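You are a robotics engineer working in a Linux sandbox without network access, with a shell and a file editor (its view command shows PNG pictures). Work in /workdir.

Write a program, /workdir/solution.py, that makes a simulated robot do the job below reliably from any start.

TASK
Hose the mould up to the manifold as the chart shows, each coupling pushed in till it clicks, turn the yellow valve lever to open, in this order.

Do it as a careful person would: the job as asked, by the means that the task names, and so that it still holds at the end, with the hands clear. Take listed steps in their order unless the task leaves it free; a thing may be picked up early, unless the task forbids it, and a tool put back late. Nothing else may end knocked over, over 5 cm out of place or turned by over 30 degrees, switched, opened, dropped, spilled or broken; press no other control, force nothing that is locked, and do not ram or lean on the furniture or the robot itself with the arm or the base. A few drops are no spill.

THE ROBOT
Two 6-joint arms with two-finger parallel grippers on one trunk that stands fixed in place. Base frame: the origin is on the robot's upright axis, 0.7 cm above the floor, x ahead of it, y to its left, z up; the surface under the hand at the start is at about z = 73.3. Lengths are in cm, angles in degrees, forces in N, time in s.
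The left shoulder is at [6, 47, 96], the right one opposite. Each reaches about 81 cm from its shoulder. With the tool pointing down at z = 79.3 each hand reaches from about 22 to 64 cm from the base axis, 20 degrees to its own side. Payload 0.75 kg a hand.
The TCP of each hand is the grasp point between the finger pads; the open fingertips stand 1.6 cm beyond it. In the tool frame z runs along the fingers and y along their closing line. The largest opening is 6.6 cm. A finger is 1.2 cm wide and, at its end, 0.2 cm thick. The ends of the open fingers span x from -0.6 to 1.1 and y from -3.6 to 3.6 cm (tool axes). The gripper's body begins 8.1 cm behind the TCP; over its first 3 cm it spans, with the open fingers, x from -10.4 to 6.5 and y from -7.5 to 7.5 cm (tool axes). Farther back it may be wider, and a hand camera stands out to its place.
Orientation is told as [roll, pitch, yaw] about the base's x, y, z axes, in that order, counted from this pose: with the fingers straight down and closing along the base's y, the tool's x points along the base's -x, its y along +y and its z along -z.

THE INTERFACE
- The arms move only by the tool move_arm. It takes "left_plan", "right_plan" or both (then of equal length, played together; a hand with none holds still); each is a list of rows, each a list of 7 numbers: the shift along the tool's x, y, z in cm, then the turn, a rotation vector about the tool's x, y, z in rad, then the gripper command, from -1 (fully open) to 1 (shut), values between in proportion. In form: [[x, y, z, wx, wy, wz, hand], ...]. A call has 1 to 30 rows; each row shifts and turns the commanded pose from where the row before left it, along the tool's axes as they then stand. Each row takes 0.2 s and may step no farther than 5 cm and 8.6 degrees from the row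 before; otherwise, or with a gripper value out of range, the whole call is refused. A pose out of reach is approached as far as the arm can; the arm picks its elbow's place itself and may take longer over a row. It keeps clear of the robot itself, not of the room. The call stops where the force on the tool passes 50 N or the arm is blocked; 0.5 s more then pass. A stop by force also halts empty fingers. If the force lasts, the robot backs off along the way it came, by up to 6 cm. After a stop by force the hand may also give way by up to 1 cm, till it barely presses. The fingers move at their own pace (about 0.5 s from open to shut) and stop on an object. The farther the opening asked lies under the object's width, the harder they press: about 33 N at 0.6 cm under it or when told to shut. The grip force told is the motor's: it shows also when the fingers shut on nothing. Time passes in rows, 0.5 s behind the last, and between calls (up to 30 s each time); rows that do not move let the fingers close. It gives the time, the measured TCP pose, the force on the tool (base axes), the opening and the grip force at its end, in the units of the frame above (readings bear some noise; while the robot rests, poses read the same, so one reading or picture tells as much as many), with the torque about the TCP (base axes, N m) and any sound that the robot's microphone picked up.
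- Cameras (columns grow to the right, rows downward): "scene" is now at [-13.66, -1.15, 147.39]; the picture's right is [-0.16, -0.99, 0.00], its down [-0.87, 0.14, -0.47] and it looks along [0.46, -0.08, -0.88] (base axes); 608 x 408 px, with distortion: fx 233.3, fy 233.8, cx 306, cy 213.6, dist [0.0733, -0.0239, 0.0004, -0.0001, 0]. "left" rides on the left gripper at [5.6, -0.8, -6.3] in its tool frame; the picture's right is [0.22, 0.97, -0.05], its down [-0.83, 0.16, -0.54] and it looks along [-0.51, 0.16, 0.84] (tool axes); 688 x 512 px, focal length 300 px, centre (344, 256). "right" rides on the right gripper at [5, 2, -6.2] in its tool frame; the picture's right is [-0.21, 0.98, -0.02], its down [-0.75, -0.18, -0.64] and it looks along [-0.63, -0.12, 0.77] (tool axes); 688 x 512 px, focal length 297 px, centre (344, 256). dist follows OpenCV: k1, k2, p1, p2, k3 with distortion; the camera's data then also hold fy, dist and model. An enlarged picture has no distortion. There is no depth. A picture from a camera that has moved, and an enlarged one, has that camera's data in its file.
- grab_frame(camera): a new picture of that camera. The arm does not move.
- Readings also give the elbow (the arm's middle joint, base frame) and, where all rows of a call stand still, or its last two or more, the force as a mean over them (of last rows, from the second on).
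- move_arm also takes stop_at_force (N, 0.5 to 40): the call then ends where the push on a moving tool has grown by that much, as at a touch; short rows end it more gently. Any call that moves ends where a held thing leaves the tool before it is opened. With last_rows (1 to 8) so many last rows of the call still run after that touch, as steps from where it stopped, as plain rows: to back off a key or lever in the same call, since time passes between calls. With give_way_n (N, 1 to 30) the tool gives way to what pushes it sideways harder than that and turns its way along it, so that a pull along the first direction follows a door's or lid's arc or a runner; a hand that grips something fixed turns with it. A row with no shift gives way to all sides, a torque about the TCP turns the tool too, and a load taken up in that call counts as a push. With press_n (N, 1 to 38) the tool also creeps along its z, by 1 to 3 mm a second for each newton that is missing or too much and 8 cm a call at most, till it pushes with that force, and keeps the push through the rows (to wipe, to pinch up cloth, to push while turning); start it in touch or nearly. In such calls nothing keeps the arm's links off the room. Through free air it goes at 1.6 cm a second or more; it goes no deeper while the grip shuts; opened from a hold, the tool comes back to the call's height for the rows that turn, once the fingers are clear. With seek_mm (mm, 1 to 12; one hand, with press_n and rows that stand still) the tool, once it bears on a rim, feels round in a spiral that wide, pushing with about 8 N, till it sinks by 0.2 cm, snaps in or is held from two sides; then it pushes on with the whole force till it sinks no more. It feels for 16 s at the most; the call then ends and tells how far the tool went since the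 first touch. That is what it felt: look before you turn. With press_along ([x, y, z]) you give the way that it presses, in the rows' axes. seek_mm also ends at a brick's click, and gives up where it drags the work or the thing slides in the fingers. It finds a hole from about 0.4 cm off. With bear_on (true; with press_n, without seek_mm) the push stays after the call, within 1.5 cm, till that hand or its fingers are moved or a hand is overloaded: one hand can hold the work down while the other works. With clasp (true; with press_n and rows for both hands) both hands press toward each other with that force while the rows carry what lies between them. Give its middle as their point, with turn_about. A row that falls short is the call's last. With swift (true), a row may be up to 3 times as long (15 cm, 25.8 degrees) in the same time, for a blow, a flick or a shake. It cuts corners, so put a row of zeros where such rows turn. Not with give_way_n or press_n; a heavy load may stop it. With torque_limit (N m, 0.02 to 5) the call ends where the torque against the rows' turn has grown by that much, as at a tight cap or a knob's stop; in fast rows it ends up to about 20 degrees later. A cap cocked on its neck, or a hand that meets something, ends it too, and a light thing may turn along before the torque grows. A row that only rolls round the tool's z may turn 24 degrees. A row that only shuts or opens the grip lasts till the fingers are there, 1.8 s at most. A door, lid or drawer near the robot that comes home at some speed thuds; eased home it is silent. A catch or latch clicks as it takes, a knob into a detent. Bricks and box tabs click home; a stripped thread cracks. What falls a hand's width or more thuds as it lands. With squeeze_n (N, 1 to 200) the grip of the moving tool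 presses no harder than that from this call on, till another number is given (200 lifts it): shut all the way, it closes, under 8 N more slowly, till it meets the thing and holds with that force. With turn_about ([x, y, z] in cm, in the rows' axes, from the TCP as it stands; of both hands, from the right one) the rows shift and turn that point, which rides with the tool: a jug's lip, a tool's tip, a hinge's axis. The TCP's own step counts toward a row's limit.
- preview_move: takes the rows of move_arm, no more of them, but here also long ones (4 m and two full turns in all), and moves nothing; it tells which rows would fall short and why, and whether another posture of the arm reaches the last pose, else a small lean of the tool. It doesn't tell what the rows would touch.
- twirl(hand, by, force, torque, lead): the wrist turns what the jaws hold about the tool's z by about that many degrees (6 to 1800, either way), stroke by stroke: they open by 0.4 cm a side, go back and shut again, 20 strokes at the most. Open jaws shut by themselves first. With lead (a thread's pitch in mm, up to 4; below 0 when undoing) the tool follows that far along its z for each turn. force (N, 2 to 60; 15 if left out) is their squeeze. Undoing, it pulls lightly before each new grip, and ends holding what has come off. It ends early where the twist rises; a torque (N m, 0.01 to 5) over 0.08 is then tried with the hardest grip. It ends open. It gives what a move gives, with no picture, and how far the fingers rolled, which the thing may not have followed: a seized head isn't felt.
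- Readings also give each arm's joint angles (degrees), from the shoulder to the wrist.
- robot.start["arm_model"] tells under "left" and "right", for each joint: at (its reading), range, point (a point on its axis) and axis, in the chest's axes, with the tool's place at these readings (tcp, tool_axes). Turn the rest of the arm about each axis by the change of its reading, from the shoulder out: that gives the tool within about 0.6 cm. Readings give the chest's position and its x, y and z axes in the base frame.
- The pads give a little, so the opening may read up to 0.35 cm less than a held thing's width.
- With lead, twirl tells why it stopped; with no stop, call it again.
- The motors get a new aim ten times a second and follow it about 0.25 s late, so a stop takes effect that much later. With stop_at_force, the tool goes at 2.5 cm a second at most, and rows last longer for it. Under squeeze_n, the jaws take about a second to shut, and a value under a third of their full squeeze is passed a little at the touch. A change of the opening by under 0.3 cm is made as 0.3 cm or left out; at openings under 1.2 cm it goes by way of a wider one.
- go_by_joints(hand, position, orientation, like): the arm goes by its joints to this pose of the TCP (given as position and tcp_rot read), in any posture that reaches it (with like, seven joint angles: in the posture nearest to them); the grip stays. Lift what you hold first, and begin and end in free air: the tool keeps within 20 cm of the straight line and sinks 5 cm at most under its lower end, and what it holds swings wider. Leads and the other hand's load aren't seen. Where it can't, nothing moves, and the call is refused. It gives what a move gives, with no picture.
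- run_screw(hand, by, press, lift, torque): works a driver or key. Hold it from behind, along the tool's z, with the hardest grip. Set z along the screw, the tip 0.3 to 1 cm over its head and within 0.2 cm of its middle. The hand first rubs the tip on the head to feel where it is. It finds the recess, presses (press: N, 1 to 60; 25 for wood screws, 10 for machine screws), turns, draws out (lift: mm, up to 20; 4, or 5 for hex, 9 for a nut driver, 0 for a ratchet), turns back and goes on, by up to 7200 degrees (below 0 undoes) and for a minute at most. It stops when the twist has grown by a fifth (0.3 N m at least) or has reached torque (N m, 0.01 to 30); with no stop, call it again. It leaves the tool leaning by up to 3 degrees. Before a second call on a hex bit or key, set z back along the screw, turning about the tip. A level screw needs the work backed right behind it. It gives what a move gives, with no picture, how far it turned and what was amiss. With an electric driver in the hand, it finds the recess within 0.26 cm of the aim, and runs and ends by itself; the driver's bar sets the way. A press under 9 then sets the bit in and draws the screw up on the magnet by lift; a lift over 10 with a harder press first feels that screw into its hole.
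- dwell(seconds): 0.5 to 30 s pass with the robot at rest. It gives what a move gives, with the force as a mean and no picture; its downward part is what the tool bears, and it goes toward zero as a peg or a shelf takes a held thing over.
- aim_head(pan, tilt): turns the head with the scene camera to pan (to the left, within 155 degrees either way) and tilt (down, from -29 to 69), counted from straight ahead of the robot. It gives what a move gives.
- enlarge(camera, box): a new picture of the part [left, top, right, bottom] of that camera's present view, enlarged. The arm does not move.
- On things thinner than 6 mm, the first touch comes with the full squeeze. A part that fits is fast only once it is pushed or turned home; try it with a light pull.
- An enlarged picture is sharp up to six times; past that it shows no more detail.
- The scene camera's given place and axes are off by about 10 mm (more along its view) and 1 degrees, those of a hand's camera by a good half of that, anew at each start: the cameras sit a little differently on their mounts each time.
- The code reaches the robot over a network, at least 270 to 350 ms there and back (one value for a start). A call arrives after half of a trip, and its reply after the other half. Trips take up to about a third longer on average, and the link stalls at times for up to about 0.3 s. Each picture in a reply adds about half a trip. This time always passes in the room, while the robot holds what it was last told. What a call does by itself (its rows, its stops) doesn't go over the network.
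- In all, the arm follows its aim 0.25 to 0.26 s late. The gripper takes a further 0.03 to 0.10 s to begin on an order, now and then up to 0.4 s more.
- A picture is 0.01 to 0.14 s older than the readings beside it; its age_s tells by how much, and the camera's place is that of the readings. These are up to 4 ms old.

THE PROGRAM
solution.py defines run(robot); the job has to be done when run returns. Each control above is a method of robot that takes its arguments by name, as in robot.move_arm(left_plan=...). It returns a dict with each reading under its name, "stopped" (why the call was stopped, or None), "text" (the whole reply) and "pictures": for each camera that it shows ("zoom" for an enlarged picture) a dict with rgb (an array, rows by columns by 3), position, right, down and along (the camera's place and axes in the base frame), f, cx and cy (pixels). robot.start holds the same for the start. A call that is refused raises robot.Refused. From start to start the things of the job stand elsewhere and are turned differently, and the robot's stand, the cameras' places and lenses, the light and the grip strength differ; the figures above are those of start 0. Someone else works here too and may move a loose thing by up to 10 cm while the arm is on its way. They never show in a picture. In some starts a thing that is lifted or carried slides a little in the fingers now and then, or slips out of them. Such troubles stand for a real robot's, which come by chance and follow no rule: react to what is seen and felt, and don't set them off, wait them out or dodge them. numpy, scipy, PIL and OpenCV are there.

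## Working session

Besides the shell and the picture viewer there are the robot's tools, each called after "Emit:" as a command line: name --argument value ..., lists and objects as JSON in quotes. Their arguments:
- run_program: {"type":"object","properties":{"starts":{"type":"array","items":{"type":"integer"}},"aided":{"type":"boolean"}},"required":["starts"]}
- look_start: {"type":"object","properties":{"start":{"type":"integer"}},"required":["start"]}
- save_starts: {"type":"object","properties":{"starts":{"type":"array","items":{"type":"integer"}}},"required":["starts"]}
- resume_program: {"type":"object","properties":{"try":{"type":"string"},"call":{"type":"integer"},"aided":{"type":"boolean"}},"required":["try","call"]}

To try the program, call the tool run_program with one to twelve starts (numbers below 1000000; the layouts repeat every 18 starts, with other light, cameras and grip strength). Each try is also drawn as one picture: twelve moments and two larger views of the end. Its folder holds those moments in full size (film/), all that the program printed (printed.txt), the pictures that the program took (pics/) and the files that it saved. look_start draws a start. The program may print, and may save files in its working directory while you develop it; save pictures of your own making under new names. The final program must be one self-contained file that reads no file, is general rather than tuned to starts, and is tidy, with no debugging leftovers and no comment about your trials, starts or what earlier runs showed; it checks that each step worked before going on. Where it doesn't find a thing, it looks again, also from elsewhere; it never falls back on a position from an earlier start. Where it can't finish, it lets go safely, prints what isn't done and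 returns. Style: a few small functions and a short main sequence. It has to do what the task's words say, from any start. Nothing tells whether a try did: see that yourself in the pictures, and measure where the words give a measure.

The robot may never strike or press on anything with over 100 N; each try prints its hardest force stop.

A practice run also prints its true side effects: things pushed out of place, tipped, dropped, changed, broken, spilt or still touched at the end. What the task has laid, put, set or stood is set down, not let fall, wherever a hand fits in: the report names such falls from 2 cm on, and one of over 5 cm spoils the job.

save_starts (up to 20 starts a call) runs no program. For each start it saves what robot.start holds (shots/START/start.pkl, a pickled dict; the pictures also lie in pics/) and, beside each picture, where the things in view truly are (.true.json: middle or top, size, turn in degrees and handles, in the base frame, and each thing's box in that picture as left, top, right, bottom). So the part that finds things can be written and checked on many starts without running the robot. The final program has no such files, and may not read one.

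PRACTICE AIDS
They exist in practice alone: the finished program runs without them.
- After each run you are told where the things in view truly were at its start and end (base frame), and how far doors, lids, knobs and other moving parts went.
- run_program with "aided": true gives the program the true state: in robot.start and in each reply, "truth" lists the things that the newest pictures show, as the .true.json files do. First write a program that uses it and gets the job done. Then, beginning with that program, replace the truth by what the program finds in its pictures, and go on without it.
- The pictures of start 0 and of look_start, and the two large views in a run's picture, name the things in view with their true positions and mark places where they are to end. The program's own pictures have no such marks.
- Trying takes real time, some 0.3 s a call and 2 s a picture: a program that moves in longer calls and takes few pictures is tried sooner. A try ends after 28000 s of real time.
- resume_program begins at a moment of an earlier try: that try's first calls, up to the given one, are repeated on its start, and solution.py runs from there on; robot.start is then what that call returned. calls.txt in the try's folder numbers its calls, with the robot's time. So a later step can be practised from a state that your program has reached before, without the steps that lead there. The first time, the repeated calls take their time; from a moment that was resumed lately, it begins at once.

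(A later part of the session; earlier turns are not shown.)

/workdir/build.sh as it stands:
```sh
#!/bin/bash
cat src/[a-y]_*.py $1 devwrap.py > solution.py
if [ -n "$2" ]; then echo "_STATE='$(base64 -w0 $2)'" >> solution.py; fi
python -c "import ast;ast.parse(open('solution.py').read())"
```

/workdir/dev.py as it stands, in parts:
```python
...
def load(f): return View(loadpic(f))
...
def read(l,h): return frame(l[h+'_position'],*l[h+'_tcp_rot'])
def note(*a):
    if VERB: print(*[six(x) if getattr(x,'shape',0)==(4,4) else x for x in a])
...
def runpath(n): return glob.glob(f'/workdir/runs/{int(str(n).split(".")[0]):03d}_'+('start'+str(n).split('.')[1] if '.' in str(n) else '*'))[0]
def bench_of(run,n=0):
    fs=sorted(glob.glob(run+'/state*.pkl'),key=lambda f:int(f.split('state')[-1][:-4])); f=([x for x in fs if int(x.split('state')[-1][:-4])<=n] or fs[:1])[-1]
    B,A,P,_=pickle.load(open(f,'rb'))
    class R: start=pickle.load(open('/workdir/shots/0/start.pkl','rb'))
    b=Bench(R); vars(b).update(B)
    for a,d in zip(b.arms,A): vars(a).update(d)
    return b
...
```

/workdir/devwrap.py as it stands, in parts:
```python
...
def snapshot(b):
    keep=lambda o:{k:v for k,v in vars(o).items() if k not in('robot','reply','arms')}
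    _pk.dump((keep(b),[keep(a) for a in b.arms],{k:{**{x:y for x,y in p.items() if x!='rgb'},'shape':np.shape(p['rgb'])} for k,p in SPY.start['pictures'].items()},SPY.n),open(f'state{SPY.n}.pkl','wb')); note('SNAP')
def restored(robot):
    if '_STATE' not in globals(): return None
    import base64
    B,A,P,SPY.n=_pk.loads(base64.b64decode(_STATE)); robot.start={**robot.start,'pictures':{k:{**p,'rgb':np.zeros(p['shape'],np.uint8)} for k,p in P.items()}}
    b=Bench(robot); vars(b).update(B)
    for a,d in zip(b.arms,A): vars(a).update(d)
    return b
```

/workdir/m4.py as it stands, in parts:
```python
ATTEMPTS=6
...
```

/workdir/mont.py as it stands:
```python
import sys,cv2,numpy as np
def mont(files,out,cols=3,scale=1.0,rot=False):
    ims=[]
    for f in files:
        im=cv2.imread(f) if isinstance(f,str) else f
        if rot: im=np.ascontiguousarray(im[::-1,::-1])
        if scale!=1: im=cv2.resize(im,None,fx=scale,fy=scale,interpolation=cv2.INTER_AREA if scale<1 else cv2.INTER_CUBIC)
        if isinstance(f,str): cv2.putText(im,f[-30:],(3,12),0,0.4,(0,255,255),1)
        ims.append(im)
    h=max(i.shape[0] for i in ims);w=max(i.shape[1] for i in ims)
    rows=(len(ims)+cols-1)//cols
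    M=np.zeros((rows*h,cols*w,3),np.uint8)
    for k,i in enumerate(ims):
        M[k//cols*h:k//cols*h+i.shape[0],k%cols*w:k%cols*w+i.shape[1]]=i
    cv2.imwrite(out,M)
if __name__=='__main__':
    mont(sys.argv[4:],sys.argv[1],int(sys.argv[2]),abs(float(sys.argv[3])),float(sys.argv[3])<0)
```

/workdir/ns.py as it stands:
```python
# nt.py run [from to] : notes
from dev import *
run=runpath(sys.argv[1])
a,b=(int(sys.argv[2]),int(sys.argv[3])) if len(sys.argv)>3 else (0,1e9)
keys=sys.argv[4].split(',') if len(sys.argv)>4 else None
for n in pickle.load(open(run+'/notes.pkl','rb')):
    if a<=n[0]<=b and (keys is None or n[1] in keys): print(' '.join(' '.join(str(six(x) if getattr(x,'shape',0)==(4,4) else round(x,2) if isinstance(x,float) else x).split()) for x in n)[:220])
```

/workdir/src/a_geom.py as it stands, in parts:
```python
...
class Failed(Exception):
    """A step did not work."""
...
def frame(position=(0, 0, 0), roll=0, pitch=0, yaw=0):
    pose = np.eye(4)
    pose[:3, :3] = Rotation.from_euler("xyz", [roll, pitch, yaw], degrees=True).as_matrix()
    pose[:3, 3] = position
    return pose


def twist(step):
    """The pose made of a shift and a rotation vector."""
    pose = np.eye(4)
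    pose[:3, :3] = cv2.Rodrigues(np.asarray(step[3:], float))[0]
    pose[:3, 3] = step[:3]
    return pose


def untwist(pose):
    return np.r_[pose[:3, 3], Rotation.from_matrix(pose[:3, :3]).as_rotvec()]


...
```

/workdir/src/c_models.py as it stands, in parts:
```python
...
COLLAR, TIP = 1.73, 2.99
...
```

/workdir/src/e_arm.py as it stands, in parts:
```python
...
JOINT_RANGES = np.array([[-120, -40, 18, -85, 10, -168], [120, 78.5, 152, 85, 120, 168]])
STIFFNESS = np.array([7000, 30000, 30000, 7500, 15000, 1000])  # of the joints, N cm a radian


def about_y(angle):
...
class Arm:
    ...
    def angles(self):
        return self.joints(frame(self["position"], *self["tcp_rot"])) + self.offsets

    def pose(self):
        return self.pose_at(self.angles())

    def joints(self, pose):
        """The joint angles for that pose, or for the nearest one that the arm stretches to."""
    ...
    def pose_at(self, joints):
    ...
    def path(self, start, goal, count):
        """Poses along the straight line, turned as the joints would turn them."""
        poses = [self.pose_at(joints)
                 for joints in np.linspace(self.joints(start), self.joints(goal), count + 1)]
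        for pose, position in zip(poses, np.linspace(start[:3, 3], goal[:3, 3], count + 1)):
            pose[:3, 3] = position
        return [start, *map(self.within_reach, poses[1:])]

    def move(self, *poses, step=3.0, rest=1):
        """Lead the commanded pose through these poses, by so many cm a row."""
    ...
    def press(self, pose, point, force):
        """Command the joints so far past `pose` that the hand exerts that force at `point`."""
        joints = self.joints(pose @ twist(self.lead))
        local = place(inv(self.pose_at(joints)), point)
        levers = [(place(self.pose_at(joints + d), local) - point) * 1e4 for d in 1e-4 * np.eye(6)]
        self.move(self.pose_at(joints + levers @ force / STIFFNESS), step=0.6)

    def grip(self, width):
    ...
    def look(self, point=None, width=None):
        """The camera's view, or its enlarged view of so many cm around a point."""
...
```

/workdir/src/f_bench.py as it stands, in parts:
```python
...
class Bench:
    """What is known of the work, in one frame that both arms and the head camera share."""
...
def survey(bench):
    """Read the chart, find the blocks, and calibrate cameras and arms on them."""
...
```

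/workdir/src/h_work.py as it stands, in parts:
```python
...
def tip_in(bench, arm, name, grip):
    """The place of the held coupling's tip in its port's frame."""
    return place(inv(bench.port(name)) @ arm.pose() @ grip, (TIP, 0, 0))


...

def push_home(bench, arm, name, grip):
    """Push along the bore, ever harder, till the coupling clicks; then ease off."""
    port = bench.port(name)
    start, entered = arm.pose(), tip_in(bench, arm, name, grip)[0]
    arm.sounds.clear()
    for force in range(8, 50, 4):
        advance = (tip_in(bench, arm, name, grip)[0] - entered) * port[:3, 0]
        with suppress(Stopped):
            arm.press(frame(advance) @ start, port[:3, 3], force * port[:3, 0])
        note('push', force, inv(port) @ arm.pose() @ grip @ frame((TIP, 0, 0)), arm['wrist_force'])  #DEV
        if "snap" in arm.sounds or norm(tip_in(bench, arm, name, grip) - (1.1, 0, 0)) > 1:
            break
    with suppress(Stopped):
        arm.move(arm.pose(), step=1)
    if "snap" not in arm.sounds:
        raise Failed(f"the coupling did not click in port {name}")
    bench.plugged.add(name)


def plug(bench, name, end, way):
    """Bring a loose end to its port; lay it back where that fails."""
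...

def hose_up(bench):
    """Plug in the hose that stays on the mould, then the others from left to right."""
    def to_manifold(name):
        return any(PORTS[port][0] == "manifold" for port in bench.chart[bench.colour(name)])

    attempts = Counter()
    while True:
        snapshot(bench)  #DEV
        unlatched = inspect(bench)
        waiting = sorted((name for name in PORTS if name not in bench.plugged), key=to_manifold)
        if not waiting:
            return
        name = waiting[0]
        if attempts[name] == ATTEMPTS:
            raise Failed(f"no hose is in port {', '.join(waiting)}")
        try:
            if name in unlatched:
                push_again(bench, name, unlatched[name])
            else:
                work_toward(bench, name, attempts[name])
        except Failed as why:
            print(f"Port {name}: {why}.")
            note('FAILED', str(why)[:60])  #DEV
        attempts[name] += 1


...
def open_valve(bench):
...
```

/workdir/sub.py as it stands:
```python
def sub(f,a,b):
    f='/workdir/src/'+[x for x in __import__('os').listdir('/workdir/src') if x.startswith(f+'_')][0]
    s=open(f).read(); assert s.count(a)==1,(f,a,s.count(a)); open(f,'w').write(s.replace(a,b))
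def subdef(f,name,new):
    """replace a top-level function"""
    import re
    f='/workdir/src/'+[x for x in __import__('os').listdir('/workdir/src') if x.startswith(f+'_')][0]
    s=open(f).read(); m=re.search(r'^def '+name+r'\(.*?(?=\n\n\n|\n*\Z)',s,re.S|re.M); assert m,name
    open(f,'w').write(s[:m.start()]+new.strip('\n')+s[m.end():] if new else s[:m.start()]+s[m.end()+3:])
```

```bash
cd /workdir && python t13.py 21.1 21.5 16.0 16.2 21.12 21.4 16.4 16.6 | cut -c1-190; python ns.py 21.5 0 999 push,STOP,heard | grep -B3 -A3 STOP | cut -c1-200
```

```text
  ok  21.1 1 l off [-4.8 36.8  2.4] 37.2 ang 1.6 dj [76.6 -8.9  4.5 -0.8  3.7 76.6] F [9.0, -6.1, 2.4] rows 7/7 step 2.88
STOP 21.1 228 l off [7.4 6.9 2.1] 10.3 ang 8.8 dj [ 8.5 -0.7 -2.4  2.3 -1.4  1. ] F [11.6, -8.1, 4.0] rows 4/5 step 0.47 : the arm was blocked 
  ok  
STOP 21.1 229 l off [7.6 7.4 1.9] 10.8 ang 9.0 dj [ 9.  -0.6 -2.1  2.5 -1.5  1.2] F [-0.8, -0.1, 0.1] rows 19/22 step 0.57 ): the arm was blocked
  ok  21.1 286 r off [ 5.8 -4.9  2.1] 7.9 ang 7.3 dj [-6.5 -0.9 -1.5 -1.3 -1.6 -0.3] F [-34.5, -11.0, 2.8] rows 4/4 step 0.53
STOP 21.1 287 r off [ 6.6 -6.   2.3] 9.2 ang 8.6 dj [-7.6 -1.  -1.7 -1.6 -1.7 -0. ] F [-6.1, -5.9, 1.4] rows 4/4 step 0.55 ): the arm was blocked
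  ok  21.1 356 l off [-2.5 -4.5  1.2] 5.3 ang 4.5 dj [-4.4 -0.3 -0.7 -0.2 -1.8 -1.2] F [-29.6, 31.2, 9.1] rows 3/3 step 0.46
STOP 21.1 358 l off [-3.5 -6.3  1.1] 7.3 ang 6.1 dj [-5.9  0.6 -2.1 -1.7 -1.5 -0.1] F [4.4, -2.4, -0.9] rows 4/6 step 0.58 : the force on the too
  ok  21.5 4 r off [ -4.9 -37.1   1.6] 37.4 ang 1.3 dj [-77.4  -8.1   5.2   0.8   2.8 -77.1] F [8.9, 6.4, 2.3] rows 8/8 step 2.50
STOP 21.5 120 r off [4.  0.5 0.6] 4.1 ang 4.2 dj [-2.7  1.8 -4.9 -0.7 -0.5 -1.6] F [2.8, 1.2, 5.9] rows 6/18 step 0.59 ): the force on the to
  ok  21.5 214 r off [ 6.2 -3.7  1.8] 7.4 ang 6.9 dj [-6.3 -0.9 -1.1 -1.7 -0.9  0.5] F [-26.2, -13.7, 0.5] rows 5/5 step 0.48
STOP 21.5 215 r off [ 7.5 -4.7  2. ] 9.1 ang 8.0 dj [-7.8 -0.7 -1.8 -1.9 -0.5  0.2] F [-3.3, -6.9, 0.6] rows 5/5 step 0.48 ): the arm was blocked
  ok  
STOP 21.5 216 r off [ 8.6 -5.6  1.9] 10.4 ang 9.5 dj [-9.  -0.6 -1.8 -2.3 -1.2  0.5] F [-2.1, -3.8, 0.4] rows 18/20 step 0.58 d): the arm was blocke
  ok  
STOP 21.5 217 r off [ 8.4 -5.9  1.9] 10.4 ang 9.2 dj [-9.  -0.9 -1.4 -2.4 -0.7  0.5] F [-3.5, -5.6, 0.9] rows 18/23 step 0.58 d): the arm was blocke
  ok  21.5 220 r off [-0.   0.1  1.7] 1.7 ang 1.6 dj [-0.1 -1.5 -0.3  0.4  0.2 -0.2] F [1.7, 1.1, -6.1] rows 11/11 step 1.34
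STOP 21.5 230 r off [0.7 4.2 0.6] 4.3 ang 5.0 dj [ 2.2  2.1 -5.8  0.1 -0.6  1.7] F [2.1, 4.8, 5.2] rows 7/18 step 0.59 ): the force on the to
  ok  21.5 260 r off [2.  0.3 2.4] 3.1 ang 4.4 dj [-0.9 -1.2 -2.  -0.4 -1.2 -0. ] F [-28.5, -22.0, -0.6] rows 2/2 step 0.58
STOP 21.5 276 r off [0.4 3.  0.6] 3.1 ang 4.4 dj [ 1.7  1.4 -4.1  0.4 -1.6 -0.3] F [3.6, 3.4, 4.8] rows 4/18 step 0.58 ): the force on the to
  ok  21.5 347 l off [-0.2 -1.4  1.4] 2.0 ang 2.2 dj [-1.1 -0.5 -1.1  1.4 -0.5 -1.6] F [-14.8, 16.3, 5.3] rows 3/3 step 0.41
STOP 21.5 349 l off [-1.5 -3.4  1.2] 3.9 ang 3.6 dj [-3.1  0.5 -2.4  0.1 -0.8 -1.2] F [5.9, -4.8, -0.5] rows 5/5 step 0.57 : the force on the too
  ok  16.0 1 l off [-0.8 43.7  2.2] 43.8 ang 1.5 dj [ 80.6   6.1 -11.2  -0.6   5.1  80.3] F [9.2, -7.3, 2.7] rows 10/10 step 2.68
STOP 16.0 93 l off [5.6 5.4 2.1] 8.1 ang 7.1 dj [ 7.6 -1.1 -1.5  2.2 -0.4 -0.1] F [1.1, -3.3, 0.6] rows 4/4 step 0.48 : the arm was blocked;
  ok  16.0 149 l off [10.7 10.8  3.1] 15.5 ang 14.0 dj [13.5 -0.9 -2.9  3.  -1.6 -0.5] F [-23.5, 4.9, 0.8] rows 4/4 step 0.58
STOP 16.0 150 l off [11.6 12.2  3.3] 17.1 ang 15.0 dj [14.9 -1.1 -2.9  3.2 -1.6 -0.2] F [-1.3, 2.0, 1.4] rows 4/4 step 0.57 : the arm was blocked;
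  ok  16.0 374 l off [ 1.6 -0.   1.4] 2.1 ang 2.9 dj [ 0.8  0.2 -2.   0.9 -1.  -0.7] F [-29.4, 19.1, 14.7] rows 3/3 step 0.44
STOP 16.0 375 l off [ 2.1 -0.2  1.5] 2.6 ang 3.7 dj [ 0.9  0.7 -2.9  2.6 -1.3 -2.4] F [7.2, -5.0, -0.4] rows 3/3 step 0.41 : the force on the too
  ok  16.0 389 l off [ 0.9 -1.3  1.6] 2.2 ang 3.2 dj [-0.5  0.2 -2.2  0.6 -1.2 -0.7] F [-35.5, 28.2, 14.6] rows 3/3 step 0.47
STOP 16.0 390 l off [ 0.4 -2.8  2.1] 3.5 ang 4.2 dj [-1.7  0.5 -3.7 -1.2 -0.4  1.4] F [11.6, -7.2, -3.8] rows 2/3 step 0.59 : the force on the too
  ok  21.4 1 l off [-1.6 48.7  1.5] 48.8 ang 1.1 dj [ 86.9  12.4 -17.7  -0.5   5.6  86.6] F [8.9, -5.9, 2.1] rows 11/11 step 2.92
STOP 21.4 290 l off [-0.9 -2.9  1.4] 3.3 ang 3.4 dj [-2.1  0.8 -2.9 -1.1 -0.6 -0.1] F [3.7, -3.5, 0.9] rows 5/6 step 0.54 : the force on the too
  ok  16.4 4 r off [ -0.9 -30.5  -6.3] 31.2 ang 0.9 dj [-61.2  -4.   17.    0.6 -13.4 -61.5] F [5.0, 4.1, 4.1] rows 8/8 step 2.74
STOP 16.4 110 r off [ 7.6 -5.6  2.2] 9.7 ang 8.7 dj [-7.6 -0.7 -1.9 -1.3 -1.3  0.1] F [-0.8, -1.1, 1.7] rows 5/5 step 0.53 ): the arm was blocked
  ok  16.4 140 r off [ 5.1 -3.7  2. ] 6.6 ang 6.5 dj [-5.4 -1.1 -1.1 -1.2 -1.2  0.3] F [-16.9, -2.8, 0.1] rows 4/4 step 0.58
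STOP 16.4 303 r off [0.5 0.2 1.6] 1.7 ang 1.7 dj [-0.2 -2.4  0.  -0.1  0.6 -0.1] F [5.2, 3.0, -0.5] rows 3/16 step 1.22 ): the held thing left
  ok  16.4 304 r off [0.2 0.2 0.9] 0.9 ang 1.6 dj [ 0.1 -1.  -0.5 -0.1 -0.2 -0. ] F [-0.3, -0.2, -6.8] rows 13/13 step 1.34
STOP 16.4 333 r off [ 0.1 -0.9  0.1] 0.9 ang 2.0 dj [-0.9 -0.3  0.4  0.4  0.7  0.5] F [3.1, 4.3, -0.4] rows 1/1 step 0.00 ): the held thing left
  ok  16.4 440 r off [-1.4  5.1  1.8] 5.6 ang 9.7 dj [ 6.7 -1.2 -1.9  1.2 -0.8 -3.2] F [-16.6, -30.4, 7.8] rows 4/4 step 0.58
STOP 16.4 441 r off [-1.6  5.9  0.4] 6.1 ang 10.0 dj [ 7.8  1.1 -2.7  2.  -2.1 -3.7] F [-8.2, -8.2, 10.5] rows 4/4 step 0.50 ): the force on the to
  ok  16.4 547 l off [-0.1 -1.4  1.5] 2.1 ang 2.4 dj [-0.9 -0.3 -1.4 -0.8 -0.4  0.8] F [-18.6, 18.7, 4.3] rows 3/3 step 0.43
STOP 16.4 549 l off [-0.1 -1.5  1.3] 2.0 ang 2.8 dj [-0.9 -0.1 -1.3 -0.3 -1.4 -0.7] F [2.2, -1.8, 0.4] rows 3/3 step 0.33 : the force on the too
  ok  16.6 4 r off [ -0.2 -42.2  -1.5] 42.2 ang 1.2 dj [-78.2   6.1  -4.1   0.6  -2.3 -78.2] F [8.4, 6.2, 1.3] rows 10/10 step 2.70
STOP 16.6 118 r off [ 8.5 -6.   2.2] 10.6 ang 9.2 dj [-8.4 -0.5 -2.2 -1.9 -0.7  0.6] F [8.3, 8.2, 1.8] rows 4/5 step 0.57 ): the arm was blocked
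  ok  16.6 221 r off [-2.6  7.6  2.2] 8.4 ang 7.3 dj [ 7.  -0.9 -1.8  1.4 -0.8  0.2] F [-13.1, -20.5, 1.9] rows 4/4 step 0.60
STOP 16.6 240 r off [ 3.1 -5.  -1.6] 6.1 ang 4.5 dj [-5.1  2.7 -1.  -1.2 -3.9 -5.9] F [-2.9, -0.2, 7.7] rows 9/10 step 0.89 ): the force on the to
94 push 20 [ 1.1 -0.08 -0.1 0.42 0.31 -0.36] [-28.0, -19.5, 1.2]
95 heard snap
95 push 24 [ 1.41 -0.07 -0.12 0.44 0.11 -0.46] [-29.9, -20.5, -1.5]
120 STOP ['stopped in row 6 (right hand): the force on the tool passed its limit at 50 N (the readings are from after the stop); the commanded pose is now the measured one']
147 push 8 [ 0.79 -0.06 -0.09 -0.1 0.16 -0.08] [-4.1, -4.4, 2.3]
148 push 12 [ 0.86 -0.07 -0.09 -0.2 0.35 -0.21] [-20.0, -11.9, 1.6]
149 push 16 [ 0.91 -0.08 -0.07 -0.02 0.37 -0.07] [-25.6, -15.7, 2.4]
--
212 push 8 [ 0.7 0.04 -0.1 17.5 0.54 0.25] [-16.6, -12.6, 1.4]
213 push 12 [ 0.84 0.08 -0.12 17.49 0.33 0.44] [-21.1, -14.5, 1.4]
214 push 16 [ 0.95 0.12 -0.15 17.28 0.51 0.68] [-26.2, -13.7, 0.5]
215 STOP ['stopped in row 5 (right hand): the arm was blocked; the commanded pose is now the measured one']
215 push 20 [ 1.17 -0.01 -0.09 17.47 0.21 0.53] [-3.3, -6.9, 0.6]
216 STOP ['stopped in row 18 (right hand): the arm was blocked; the commanded pose is now the measured one']
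216 push 24 [ 1.17 -0.04 -0. 17.16 0.39 1.04] [-2.1, -3.8, 0.4]
217 heard snap
217 STOP ['stopped in row 18 (right hand): the arm was blocked; the commanded pose is now the measured one']
217 push 28 [ 1.32 -0.04 -0.01 17.54 0.08 1.14] [-3.5, -5.6, 0.9]
230 STOP ['stopped in row 7 (right hand): the force on the tool passed its limit at 50 N (the readings are from after the stop); the commanded pose is now the measured one']
257 push 8 [ 0.83 -0.04 -0.08 0. 0.83 0.14] [-9.3, -6.0, 3.2]
258 push 12 [ 0.89 -0.04 -0.08 -0.01 1.03 0.03] [-25.5, -18.5, 1.9]
259 push 16 [ 1.09 -0.01 -0.07 0.03 0.53 0.04] [-20.6, -14.5, 0.9]
260 heard snap
260 push 20 [ 1.33 -0.02 -0.08 0.14 0.33 0.06] [-28.5, -22.0, -0.6]
276 STOP ['stopped in row 4 (right hand): the force on the tool passed its limit at 54 N (the readings are from after the stop); the commanded pose is now the measured one']
321 push 8 [ 0.78 -0.02 -0.07 0.12 0.63 -0.16] [-13.9, -6.9, 3.3]
322 push 12 [ 0.84 -0.04 -0.07 0.12 0.73 -0.27] [-24.5, -10.7, 3.9]
323 push 16 [ 0.92 -0.03 -0.07 0.14 0.62 -0.36] [-25.3, -12.0, 2.5]
--
325 push 24 [ 1.15 -0.06 -0.05 0.28 0.31 -0.92] [-27.1, -15.4, 0.2]
326 heard snap
326 push 28 [ 1.38 -0.08 -0.06 0.37 0.42 -0.9 ] [-38.2, -20.9, -0.1]
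349 STOP ['stopped in row 5 (left hand): the force on the tool passed its limit at 50 N (the readings are from after the stop); the commanded pose is now the measured one']
```

```bash
cd /workdir && python t14.py 16.0 | awk '$1>=139 && $1<=152' | cut -c1-170; python ns.py 16.0 138 152 | cut -c1-100; python t14.py 21.5 | awk '$1>=256 && $1<=261 || $1>=320 && $1<=327' | cut -c1-170
```

```text
140 l q [54.2 69.9 32.6] dj [-0.1 -2.2  0.1 -0.1 -0.3  0.3] tau [-0.4 -1.3  3.6  0.   2.4  0.1] [-0.1 -0.2 -0.1] [12.7, -12.3, -7.2]
141 l q [56.6 62.7 36.7] dj [ 0.5 -0.2 -1.3 -0.1 -0.2  0.8] tau [ 1.  -0.5 -5.4  0.1 -3.4  0. ] [ 0.1  0.3 -0.1] [-17.2, 13.9, 4.7]
142 l q [56.7 62.5 36.7] dj [ 2.9 -0.5 -1.3  1.1 -0.2 -0.6] tau [ 3.  -1.6 -4.2  0.7 -2.6  0. ] [-0.  -0.3  0. ] [-13.1, 5.7, 1.3]
143 l q [56.8 62.3 36.7] dj [ 4.5 -0.5 -1.7  0.8 -0.2 -0.1] tau [ 6.1 -1.9 -4.7  1.2 -2.9 -0. ] [-0.1 -0.3  0.1] [-17.7, 2.9, 1.3]
144 l q [57.  61.9 37. ] dj [ 6.  -0.6 -1.9  1.4 -0.5 -0.3] tau [ 7.5 -2.8 -7.2  1.6 -4.3  0. ] [ 0.1 -0.2  0. ] [-25.7, 7.3, 1.8]
145 l q [57.3 61.4 37.2] dj [ 7.3 -0.8 -1.8  1.7 -0.7 -0.4] tau [ 9.2 -3.4 -7.7  1.8 -4.6 -0. ] [ 0.  -0.2  0.1] [-28.1, 5.8, 1.2]
146 l q [57.4 61.3 37.3] dj [ 9.  -0.6 -2.6  2.5 -0.7 -0.7] tau [ 1.5 -1.2 -1.8  0.5 -1.1  0.1] [-0.1 -0.4  0. ] [-4.8, 1.1, -0.3]
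147 l q [57.4 61.1 37.6] dj [10.5 -0.8 -2.5  2.5 -1.2 -0.5] tau [ 3.7 -2.2 -4.3  1.  -2.6  0.1] [ 0.  -0.4  0. ] [-13.4, 4.1, 0.2]
148 l q [57.4 61.3 37.2] dj [12.  -0.8 -2.9  2.5 -1.1  0.1] tau [ 6.1 -1.4 -4.1  1.5 -2.4  0.2] [ 0.4 -0.  -0. ] [-17.5, 2.5, 1.1]
149 l q [57.4 61.1 37.6] dj [13.5 -0.9 -2.9  3.  -1.6 -0.5] tau [ 7.5 -3.  -6.6  1.7 -4.   0.1] [ 0.1 -0.3 -0. ] [-23.5, 4.9, 0.8]
151 l q [57.5 61.  37.4] dj [ 0.  0.  0. -0. -0.  0.] tau [ 0.5 -0.1 -1.2 -0.1 -0.6 -0.1] [ 0.1  0.3 -0. ] [-4.4, 3.0, 0.8]
152 l q [57.5 60.9 37.2] dj [-0.1 -0.   0.1  0.1  0.2 -0.2] tau [-0.3  0.5  2.2  0.   1.3  0.1] [-0.1 -0.2 -0. ] [6.8, -5.7, -1.1]
138 run -0.6 [ -0.52 0.01 0.06 -17.98 0.08 -0.01] [-11.8, 10.0, 1.9]
139 refit 0.64
139 sight [-0.49 -0. -0.63 0.01 15.26 0.03] [51. 9.15 79.3 -0.17 -0.13 5.91] 62
141 run 0.9 [ 0.49 -0.05 -0.06 -17.78 0.49 0.23] [-17.2, 13.9, 4.7]
142 push 8 [ 0.69 0. -0.06 -17.87 0.51 -0.2 ] [-13.1, 5.7, 1.3]
143 push 12 [ 0.85 0.01 -0.05 -17.64 0.13 -0.35] [-17.7, 2.9, 1.3]
144 push 16 [ 0.97 -0.01 -0.05 -17.64 0.24 -0.55] [-25.7, 7.3, 1.8]
145 push 20 [ 1.24 0.01 -0.07 -17.63 0.15 -0.65] [-28.1, 5.8, 1.2]
146 push 24 [ 1.2 -0.03 -0.08 -17.74 0.36 -0.97] [-4.8, 1.1, -0.3]
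147 push 28 [ 1.21 -0.01 -0.07 -17.44 0.27 -1.09] [-13.4, 4.1, 0.2]
148 push 32 [ 1.24 -0.01 -0.08 -17.52 0.06 -0.92] [-17.5, 2.5, 1.1]
149 push 36 [ 1.25 -0. -0.07 -17.23 0.1 -1.54] [-23.5, 4.9, 0.8]
150 heard snap
150 STOP ['stopped in row 4 (left hand): the arm was blocked; the commanded pose is now the measured
150 push 40 [ 1.38 -0.04 -0.05 -17.41 -0.11 -1.4 ] [-1.3, 2.0, 1.4]
256 r q [57.7 56.2 55.7] dj [-0.2 -0.4 -1.   0.1 -0.4 -0.3] tau [-0.4 -1.2 -6.2 -0.1 -4.3  0. ] [-0.1  0.3 -0. ] [-19.1, -14.9, 3.9]
257 r q [58.  55.5 56.3] dj [-0.4 -0.9 -1.  -0.2 -0.9 -0.1] tau [-0.7 -0.2 -2.8 -0.2 -2.4 -0. ] [ 0.2 -0.3  0.1] [-9.3, -6.0, 3.2]
258 r q [58.3 55.  56.8] dj [-0.6 -1.  -1.2 -0.2 -1.4 -0.2] tau [-1.1 -3.6 -9.2 -0.4 -6.  -0. ] [-0.1  0.1  0. ] [-25.5, -18.5, 1.9]
259 r q [58.4 54.9 56.2] dj [-0.8 -1.1 -1.6 -0.2 -1.2 -0.2] tau [-1.1 -3.5 -7.8 -0.4 -5.  -0. ] [ 0.  -0.2  0. ] [-20.6, -14.5, 0.9]
260 r q [58.7 54.2 56.3] dj [-0.9 -1.2 -2.  -0.4 -1.2 -0. ] tau [ -0.7  -5.9 -11.5  -0.2  -7.1  -0. ] [ 0. -0.  0.] [-28.5, -22.0, -0.6]
261 r q [58.8 54.1 56.5] dj [-0.  -0.   0.1  0.1 -0.2 -0.2] tau [ 0.4  3.5 -0.2  0.2 -1.4  0. ] [-0.1  0.2  0. ] [-7.1, -6.7, 8.4]
320 r q [56.7 59.7 48.4] dj [-0.6 -0.2 -1.1 -0.3 -0.6 -0.2] tau [-1.1 -0.6 -5.7 -0.3 -3.9 -0.2] [-0.2  0.2  0.2] [-22.0, -7.0, 4.7]
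321 r q [56.8 59.4 48.6] dj [ 0.1 -0.5 -1.4 -0.  -0.8 -0.5] tau [ 0.6 -0.8 -4.3  0.1 -3.1 -0.1] [ 0.  -0.3  0.1] [-13.9, -6.9, 3.3]
322 r q [57.  59.  48.9] dj [ 0.5 -0.7 -1.5  0.2 -1.2 -0.4] tau [ 0.1 -2.2 -7.7  0.4 -5.2 -0. ] [ 0.2 -0.2  0. ] [-24.5, -10.7, 3.9]
323 r q [57.1 58.9 48.8] dj [ 0.9 -0.8 -1.8  0.4 -1.4 -0.3] tau [ 0.6 -3.2 -8.5  0.5 -5.5 -0. ] [ 0.2 -0.3  0. ] [-25.3, -12.0, 2.5]
324 r q [57.2 58.7 48.9] dj [ 1.3 -0.9 -2.2  0.6 -1.6 -0.8] tau [ 1.4 -4.7 -9.6  0.8 -5.9 -0.1] [ 0.3 -0.4  0.1] [-25.5, -13.5, 0.4]
325 r q [57.3 58.5 48.7] dj [ 1.7 -1.  -2.4  0.6 -1.6 -0.5] tau [  2.1  -5.3 -10.4   0.9  -6.4  -0.2] [ 0.3 -0.5  0.1] [-27.1, -15.4, 0.2]
326 r q [57.9 57.4 49.3] dj [ 2.2 -1.3 -2.2  0.7 -2.2 -0.2] tau [  2.5  -6.9 -13.9   1.2  -8.2  -0.1] [ 0.1 -0.   0.1] [-38.2, -20.9, -0.1]
327 r q [57.7 57.6 49.3] dj [-0.   0.1 -0.2  0.1  0.1  0. ] tau [-0.1  5.4  3.1 -0.1  0.6  0.1] [ 0.   0.1 -0.1] [0.3, 0.1, 9.0]
```

```bash
cd /workdir && cat > t17.py <<'E'
from dev import *
np.set_printoptions(precision=1)
b=bench_of(runpath('16.11'),46)
def jac(a,q):
    P=a.pose_at(q); return np.array([(a.pose_at(q+d)-P)[:3,3]*1e5 for d in 1e-5*np.eye(6)])
out=[]
for run in sorted(glob.glob('runs/0*')):
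    if int(run[5:8])<10 or int(run[5:8]) in(23,27) or not os.path.exists(run+'/log.pkl'): continue
    aim={a.side:a.home.copy() if int(run[5:8]) in(17,18,19,20,22,24,25,26) else None for a in b.arms}; prev={}
    for l in pickle.load(open(run+'/log.pkl','rb')):
        r=l[3]
        if l[0]=='go_by_joints': aim[l[2]['hand']]=frame(l[2]['position'],*l[2]['orientation']); prev={}
        if l[0]!='move_arm': continue
        for a in b.arms:
            rows=l[2].get(a.side+'_plan')
            if not rows or aim[a.side] is None: continue
            for row in rows: aim[a.side]=aim[a.side]@twist(np.array(row[:6])*np.tile([-1,1,-1],2))
            A=aim[a.side]; P=read(r,a.side); dj=a.joints(A)-a.joints(P); off=(A-P)[:3,3]; J=jac(a,a.joints(P))
            F=np.linalg.lstsq(J,STIFFNESS*(dj+np.radians([0,.55,.55,0,0,0])),rcond=None)[0]; G=-np.array(r[a.side+'_wrist_force'])
            C=J.T@(J/STIFFNESS[:,None]); lost=norm(C@(F-G))
            p=prev.get(a.side)
            if p and not r['stopped'] and (p[0]>6.3 or lost-p[3]>2) and p[3]<3: out.append((p[0],f"{run[5:]} {r['n']} before: off {p[0]:.1f} ang {p[1]:.1f} dj {p[2]} lost {p[3]:.1f} -> off {norm(off):.1f} dj0 {np.degrees(dj[0]):.1f} lost {lost:.1f}"))
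            prev[a.side]=norm(off),np.degrees(norm(untwist(inv(P)@A)[3:])),np.degrees(dj),lost
        if r['stopped']: aim={a.side:read(r,a.side) for a in b.arms}; prev={}
for _,s in sorted(out): print(s)
E
python t17.py; python - <<'E'
import pickle
for l in pickle.load(open('/workdir/runs/016_start0/log.pkl','rb')):
    if l[3]['n'] in(145,146): print(l[3]['time'],len(l[2]['left_plan']),[x for x in l[3]['text'].split('\n') if not x.startswith(('left_','right_','chest','head'))])
E
```

```text
013_start3 216 before: off 0.6 ang 0.5 dj [-0.  -0.7  0.2 -1.1  0.1  0.9] lost 0.3 -> off 0.4 dj0 0.1 lost 2.4
015_start3 21 before: off 0.9 ang 1.1 dj [ 0.1 -0.3 -1.1 -0.1  0.4 -0.4] lost 1.0 -> off 2.7 dj0 -0.2 lost 3.1
015_start3 114 before: off 1.1 ang 1.0 dj [-0.1 -0.9 -0.  -0.1 -0.1  0.1] lost 0.5 -> off 19.8 dj0 0.5 lost 21.5
016_start0 31 before: off 1.2 ang 1.4 dj [ 0.1 -0.5 -0.9 -0.  -0.1  0.4] lost 1.5 -> off 2.5 dj0 0.3 lost 3.7
016_start2 29 before: off 1.2 ang 1.5 dj [-0.  -0.5 -1.   0.1 -0.   0. ] lost 0.6 -> off 2.1 dj0 -0.1 lost 2.8
021_start5 23 before: off 1.3 ang 1.3 dj [ 0.  -0.4 -1.1  0.1  0.3  0.3] lost 0.3 -> off 2.6 dj0 -0.1 lost 2.7
025_start11 56 before: off 6.4 ang 10.2 dj [ 0.2 -3.  -2.5 -0.  -4.7  0.3] lost 2.3 -> off 7.3 dj0 0.2 lost 3.7
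021_start1 286 before: off 6.4 ang 6.1 dj [-5.3 -0.7 -1.6 -1.1 -1.3 -0.3] lost 0.9 -> off 7.9 dj0 -6.5 lost 1.5
015_start3 174 before: off 6.4 ang 6.3 dj [-5.2 -0.8 -1.8 -1.2 -1.2  0. ] lost 1.1 -> off 7.3 dj0 -6.0 lost 0.6
016_start11 111 before: off 6.4 ang 6.3 dj [ 5.7 -0.9 -1.8  1.9 -1.  -0.2] lost 0.7 -> off 7.4 dj0 6.7 lost 1.1
015_start0 89 before: off 6.4 ang 5.7 dj [ 6.  -0.7 -1.7  1.7 -0.4  0.1] lost 1.4 -> off 7.2 dj0 6.7 lost 2.0
021_start1 140 before: off 6.5 ang 6.0 dj [-5.9 -1.  -1.8 -1.5 -1.1 -0.4] lost 0.2 -> off 0.1 dj0 -0.0 lost 0.6
016_start2 218 before: off 6.5 ang 6.6 dj [-6.1 -1.2 -1.8 -2.2 -0.8  0.5] lost 1.3 -> off 0.1 dj0 -0.1 lost 0.3
016_start6 117 before: off 6.5 ang 5.7 dj [-5.1 -0.5 -1.6 -0.8 -0.7 -0.1] lost 1.5 -> off 8.5 dj0 -6.7 lost 0.7
021_start12 294 before: off 6.5 ang 5.4 dj [-4.9 -0.2 -1.7 -0.6 -0.7 -0.2] lost 0.9 -> off 2.4 dj0 0.7 lost 2.4
021_start4 172 before: off 6.5 ang 6.3 dj [-5.3 -0.8 -1.5 -1.1 -1.1  0.2] lost 1.4 -> off 8.2 dj0 -6.7 lost 1.8
024_start11 54 before: off 6.6 ang 9.5 dj [ 0.6 -3.2 -3.4  0.1 -2.9  0.4] lost 0.5 -> off 6.9 dj0 0.8 lost 2.3
015_start3 145 before: off 6.6 ang 6.5 dj [ 5.8 -1.  -2.1  2.4 -1.  -0.5] lost 1.2 -> off 0.2 dj0 0.1 lost 1.0
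021_start1 177 before: off 6.6 ang 6.5 dj [ 5.7 -1.2 -1.5  1.8 -0.8 -0.4] lost 0.9 -> off 0.1 dj0 -0.0 lost 0.6
016_start4 141 before: off 6.6 ang 6.5 dj [-5.4 -1.1 -1.1 -1.2 -1.2  0.3] lost 0.3 -> off 0.0 dj0 -0.0 lost 0.6
015_start0 189 before: off 6.7 ang 6.0 dj [ 5.6 -0.6 -1.8  1.6 -0.7 -0.1] lost 0.7 -> off 7.9 dj0 6.7 lost 0.6
016_start2 93 before: off 6.7 ang 6.4 dj [ 5.5 -0.9 -1.4  1.3 -1.3 -0.1] lost 0.3 -> off 8.2 dj0 6.7 lost 0.4
016_start2 161 before: off 6.7 ang 6.5 dj [-6.  -0.9 -1.8 -2.1 -0.7  0.3] lost 1.3 -> off 8.0 dj0 -7.2 lost 0.3
015_start2 234 before: off 6.8 ang 6.2 dj [-6.6 -0.7 -1.9 -1.8 -0.4 -0. ] lost 0.7 -> off 7.7 dj0 -7.5 lost 1.4
021_start1 95 before: off 6.8 ang 6.6 dj [-5.7 -0.9 -2.1 -1.5 -0.8  0.3] lost 0.3 -> off 7.8 dj0 -6.7 lost 0.2
015_start0 213 before: off 6.8 ang 5.7 dj [ 5.6 -0.9 -1.2  2.4 -0.8  0.1] lost 1.2 -> off 0.0 dj0 0.1 lost 0.9
016_start6 221 before: off 6.8 ang 6.4 dj [ 5.6 -0.8 -1.5  1.4 -1.1 -0.2] lost 1.1 -> off 8.4 dj0 7.0 lost 0.6
016_start6 191 before: off 6.9 ang 6.8 dj [ 6.  -1.  -1.3  1.6 -1.1 -0.6] lost 1.2 -> off 0.1 dj0 0.1 lost 0.4
024_start11 55 before: off 6.9 ang 10.4 dj [ 0.8 -3.8 -2.6  0.2 -3.9  0.3] lost 2.3 -> off 8.4 dj0 0.7 lost 2.7
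015_start3 260 before: off 6.9 ang 7.2 dj [-5.8 -1.2 -1.9 -1.7 -1.4  0.5] lost 1.5 -> off 0.1 dj0 -0.1 lost 0.4
016_start6 157 before: off 6.9 ang 6.9 dj [ 6.1 -0.8 -2.1  2.2 -1.1 -0.3] lost 1.4 -> off 0.1 dj0 0.1 lost 0.5
022_start11 56 before: off 7.0 ang 7.8 dj [ 0.8 -3.3 -2.8 -0.2  1.6  0.1] lost 1.1 -> off 8.4 dj0 1.0 lost 1.5
016_start0 145 before: off 7.0 ang 6.5 dj [ 6.  -0.6 -1.9  1.4 -0.5 -0.3] lost 0.7 -> off 8.6 dj0 7.3 lost 0.7
021_start1 227 before: off 7.0 ang 6.6 dj [ 5.7 -0.9 -1.4  1.6 -1.4  0.2] lost 0.6 -> off 8.5 dj0 7.0 lost 0.2
016_start2 129 before: off 7.1 ang 6.7 dj [-5.9 -0.7 -1.8 -1.4 -0.9  0. ] lost 1.3 -> off 8.6 dj0 -7.2 lost 0.7
015_start0 90 before: off 7.2 ang 6.7 dj [ 6.7 -0.9 -1.4  2.2 -0.5 -0.6] lost 2.0 -> off 0.1 dj0 0.1 lost 1.6
020_start11 71 before: off 7.2 ang 7.5 dj [ 4.6 -1.8 -1.9  0.  -2.2  1.1] lost 2.1 -> off 9.1 dj0 6.0 lost 1.4
020_start11 64 before: off 7.2 ang 9.2 dj [ 5.4 -1.5 -3.1  1.3 -2.5 -1.4] lost 0.6 -> off 7.7 dj0 5.9 lost 0.4
015_start13 70 before: off 7.2 ang 6.5 dj [-6.  -0.6 -1.5 -1.  -1.2 -0.2] lost 0.6 -> off 8.5 dj0 -7.1 lost 0.8
020_start11 61 before: off 7.3 ang 7.7 dj [ 4.8 -1.4 -2.2  1.3 -1.9 -1.4] lost 2.6 -> off 8.4 dj0 5.8 lost 1.0
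015_start3 175 before: off 7.3 ang 7.0 dj [-6.  -0.9 -2.  -1.4 -0.9  0.2] lost 0.6 -> off 0.1 dj0 -0.0 lost 1.0
015_start13 120 before: off 7.3 ang 7.0 dj [-6.4 -0.7 -1.9 -1.7 -0.8  0.5] lost 0.6 -> off 8.3 dj0 -7.3 lost 0.7
021_start12 241 before: off 7.3 ang 6.5 dj [-6.6 -0.7 -1.3 -1.8  0.1  0.2] lost 1.2 -> off 0.0 dj0 -0.1 lost 0.7
021_start5 185 before: off 7.3 ang 7.2 dj [ 7.2 -0.7 -1.1  2.  -0.8 -0.5] lost 1.7 -> off 0.5 dj0 -0.0 lost 1.0
020_start11 62 before: off 7.5 ang 9.4 dj [ 5.5 -1.5 -3.4  1.3 -2.6 -1.2] lost 0.3 -> off 7.2 dj0 5.4 lost 0.6
015_start2 68 before: off 7.5 ang 7.0 dj [ 6.2 -0.8 -1.9  1.5 -1.2  0.1] lost 0.6 -> off 8.6 dj0 7.2 lost 0.3
020_start11 66 before: off 7.7 ang 9.7 dj [ 5.9 -1.6 -3.3  0.7 -2.5 -1. ] lost 0.4 -> off 8.2 dj0 6.4 lost 0.6
021_start1 96 before: off 7.8 ang 7.4 dj [-6.7 -1.  -2.2 -1.6 -0.7  0.1] lost 0.2 -> off 0.1 dj0 0.1 lost 0.3
016_start2 162 before: off 8.0 ang 7.3 dj [-7.2 -1.3 -1.3 -2.5 -1.3 -0. ] lost 0.3 -> off 0.1 dj0 -0.1 lost 0.5
021_start4 142 before: off 8.0 ang 7.3 dj [-6.2 -0.8 -1.7 -1.  -1.   0.3] lost 1.2 -> off 0.1 dj0 0.0 lost 2.1
016_start2 94 before: off 8.2 ang 7.8 dj [ 6.7 -1.2 -1.3  1.6 -1.3 -0.4] lost 0.4 -> off 0.1 dj0 -0.1 lost 0.4
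021_start4 173 before: off 8.2 ang 7.6 dj [-6.7 -0.8 -1.7 -1.2 -1.4 -0.3] lost 1.8 -> off 0.0 dj0 -0.0 lost 1.7
018_start11 56 before: off 8.3 ang 12.5 dj [ 0.9 -3.  -4.6  0.1 -4.9  0.1] lost 1.0 -> off 1.6 dj0 0.1 lost 1.5
016_start6 222 before: off 8.4 ang 7.3 dj [ 7.  -0.9 -1.8  1.4 -0.8  0.2] lost 0.6 -> off 0.1 dj0 0.1 lost 0.7
020_start11 63 before: off 8.4 ang 8.6 dj [ 5.8 -1.6 -2.4 -0.  -2.1  0.4] lost 1.0 -> off 9.7 dj0 6.8 lost 1.7
022_start11 57 before: off 8.4 ang 9.3 dj [ 1.  -4.  -3.3  0.4  1.9 -0.4] lost 1.5 -> off 9.1 dj0 1.1 lost 1.6
024_start11 56 before: off 8.4 ang 12.5 dj [ 0.7 -4.2 -3.9  0.2 -4.4  0.4] lost 2.7 -> off 9.6 dj0 0.7 lost 2.1
016_start0 146 before: off 8.6 ang 7.8 dj [ 7.3 -0.8 -1.8  1.7 -0.7 -0.4] lost 0.7 -> off 10.5 dj0 9.0 lost 8.8
016_start2 130 before: off 8.6 ang 7.8 dj [-7.2 -1.  -1.6 -1.7 -1.1 -0.2] lost 0.7 -> off 0.2 dj0 -0.1 lost 1.3
020_start11 65 before: off 9.7 ang 9.9 dj [ 6.8 -1.9 -2.5 -0.5 -2.3  0.6] lost 1.7 -> off 9.8 dj0 6.7 lost 2.1
272.2 4 ['time: 272.2', "left joints allow a turn about the tool's z of: [220.0, -120.0]", 'stops so far: 1']
274.5 5 ['time: 274.5', "left joints allow a turn about the tool's z of: [220.0, -120.0]", 'stops so far: 1']
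```

```bash
cd /workdir && cp -r src tmp/src_v21 && python - <<'E'
from sub import *
sub('e','''        self.move(self.pose_at(joints + levers @ force / STIFFNESS), step=0.6)
''','''        ahead = joints + levers @ force / STIFFNESS - self.angles()
        self.move(self.pose_at(self.angles() + ahead.clip(-MOST_LAG, MOST_LAG)), step=0.6)
''')
sub('e','''N cm a radian
''','''N cm a radian
MOST_LAG = np.radians(6.7)  # a joint that lags much more counts as blocked
''')
subdef('h','push_home','''
def push_home(bench, arm, name, grip):
    """Push along the bore, ever harder, till the coupling clicks; then ease off."""
    port = bench.port(name)
    start, entered = arm.pose(), tip_in(bench, arm, name, grip)[0]
    arm.sounds.clear()
    for force in range(8, 73, 4):
        advance = (tip_in(bench, arm, name, grip)[0] - entered) * port[:3, 0]
        with suppress(Stopped):
            arm.press(frame(advance) @ start, port[:3, 3], force * port[:3, 0])
        note('push', force, inv(port) @ arm.pose() @ grip @ frame((TIP, 0, 0)), arm['wrist_force'])  #DEV
        astray = norm(tip_in(bench, arm, name, grip) - (1.1, 0, 0)) > 1
        if "snap" in arm.sounds or astray or arm.reply["stopped"] or norm(arm["wrist_force"]) > 45:
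            break
    with suppress(Stopped):
        arm.move(arm.pose(), step=1)
    if "snap" not in arm.sounds:
        raise Failed(f"the coupling did not click in port {name}")
    bench.plugged.add(name)
''')
sub('h','''def hose_up(bench):
''','''def hose_up(bench, patience=10):
''')
sub('h','attempts[name] == ATTEMPTS','attempts[name] == patience')
E
cat > m1.py <<'E'


def run(robot):
    bench = restored(robot)
    try:
        if bench is None:
            bench = Bench(robot); survey(bench)
        hose_up(bench, 7)
        snapshot(bench)
        open_valve(bench)
    except Failed as why: print(why)
    bench.look((48,-5,75),70)
E
./build.sh m1.py
```

```text
(no output)
```

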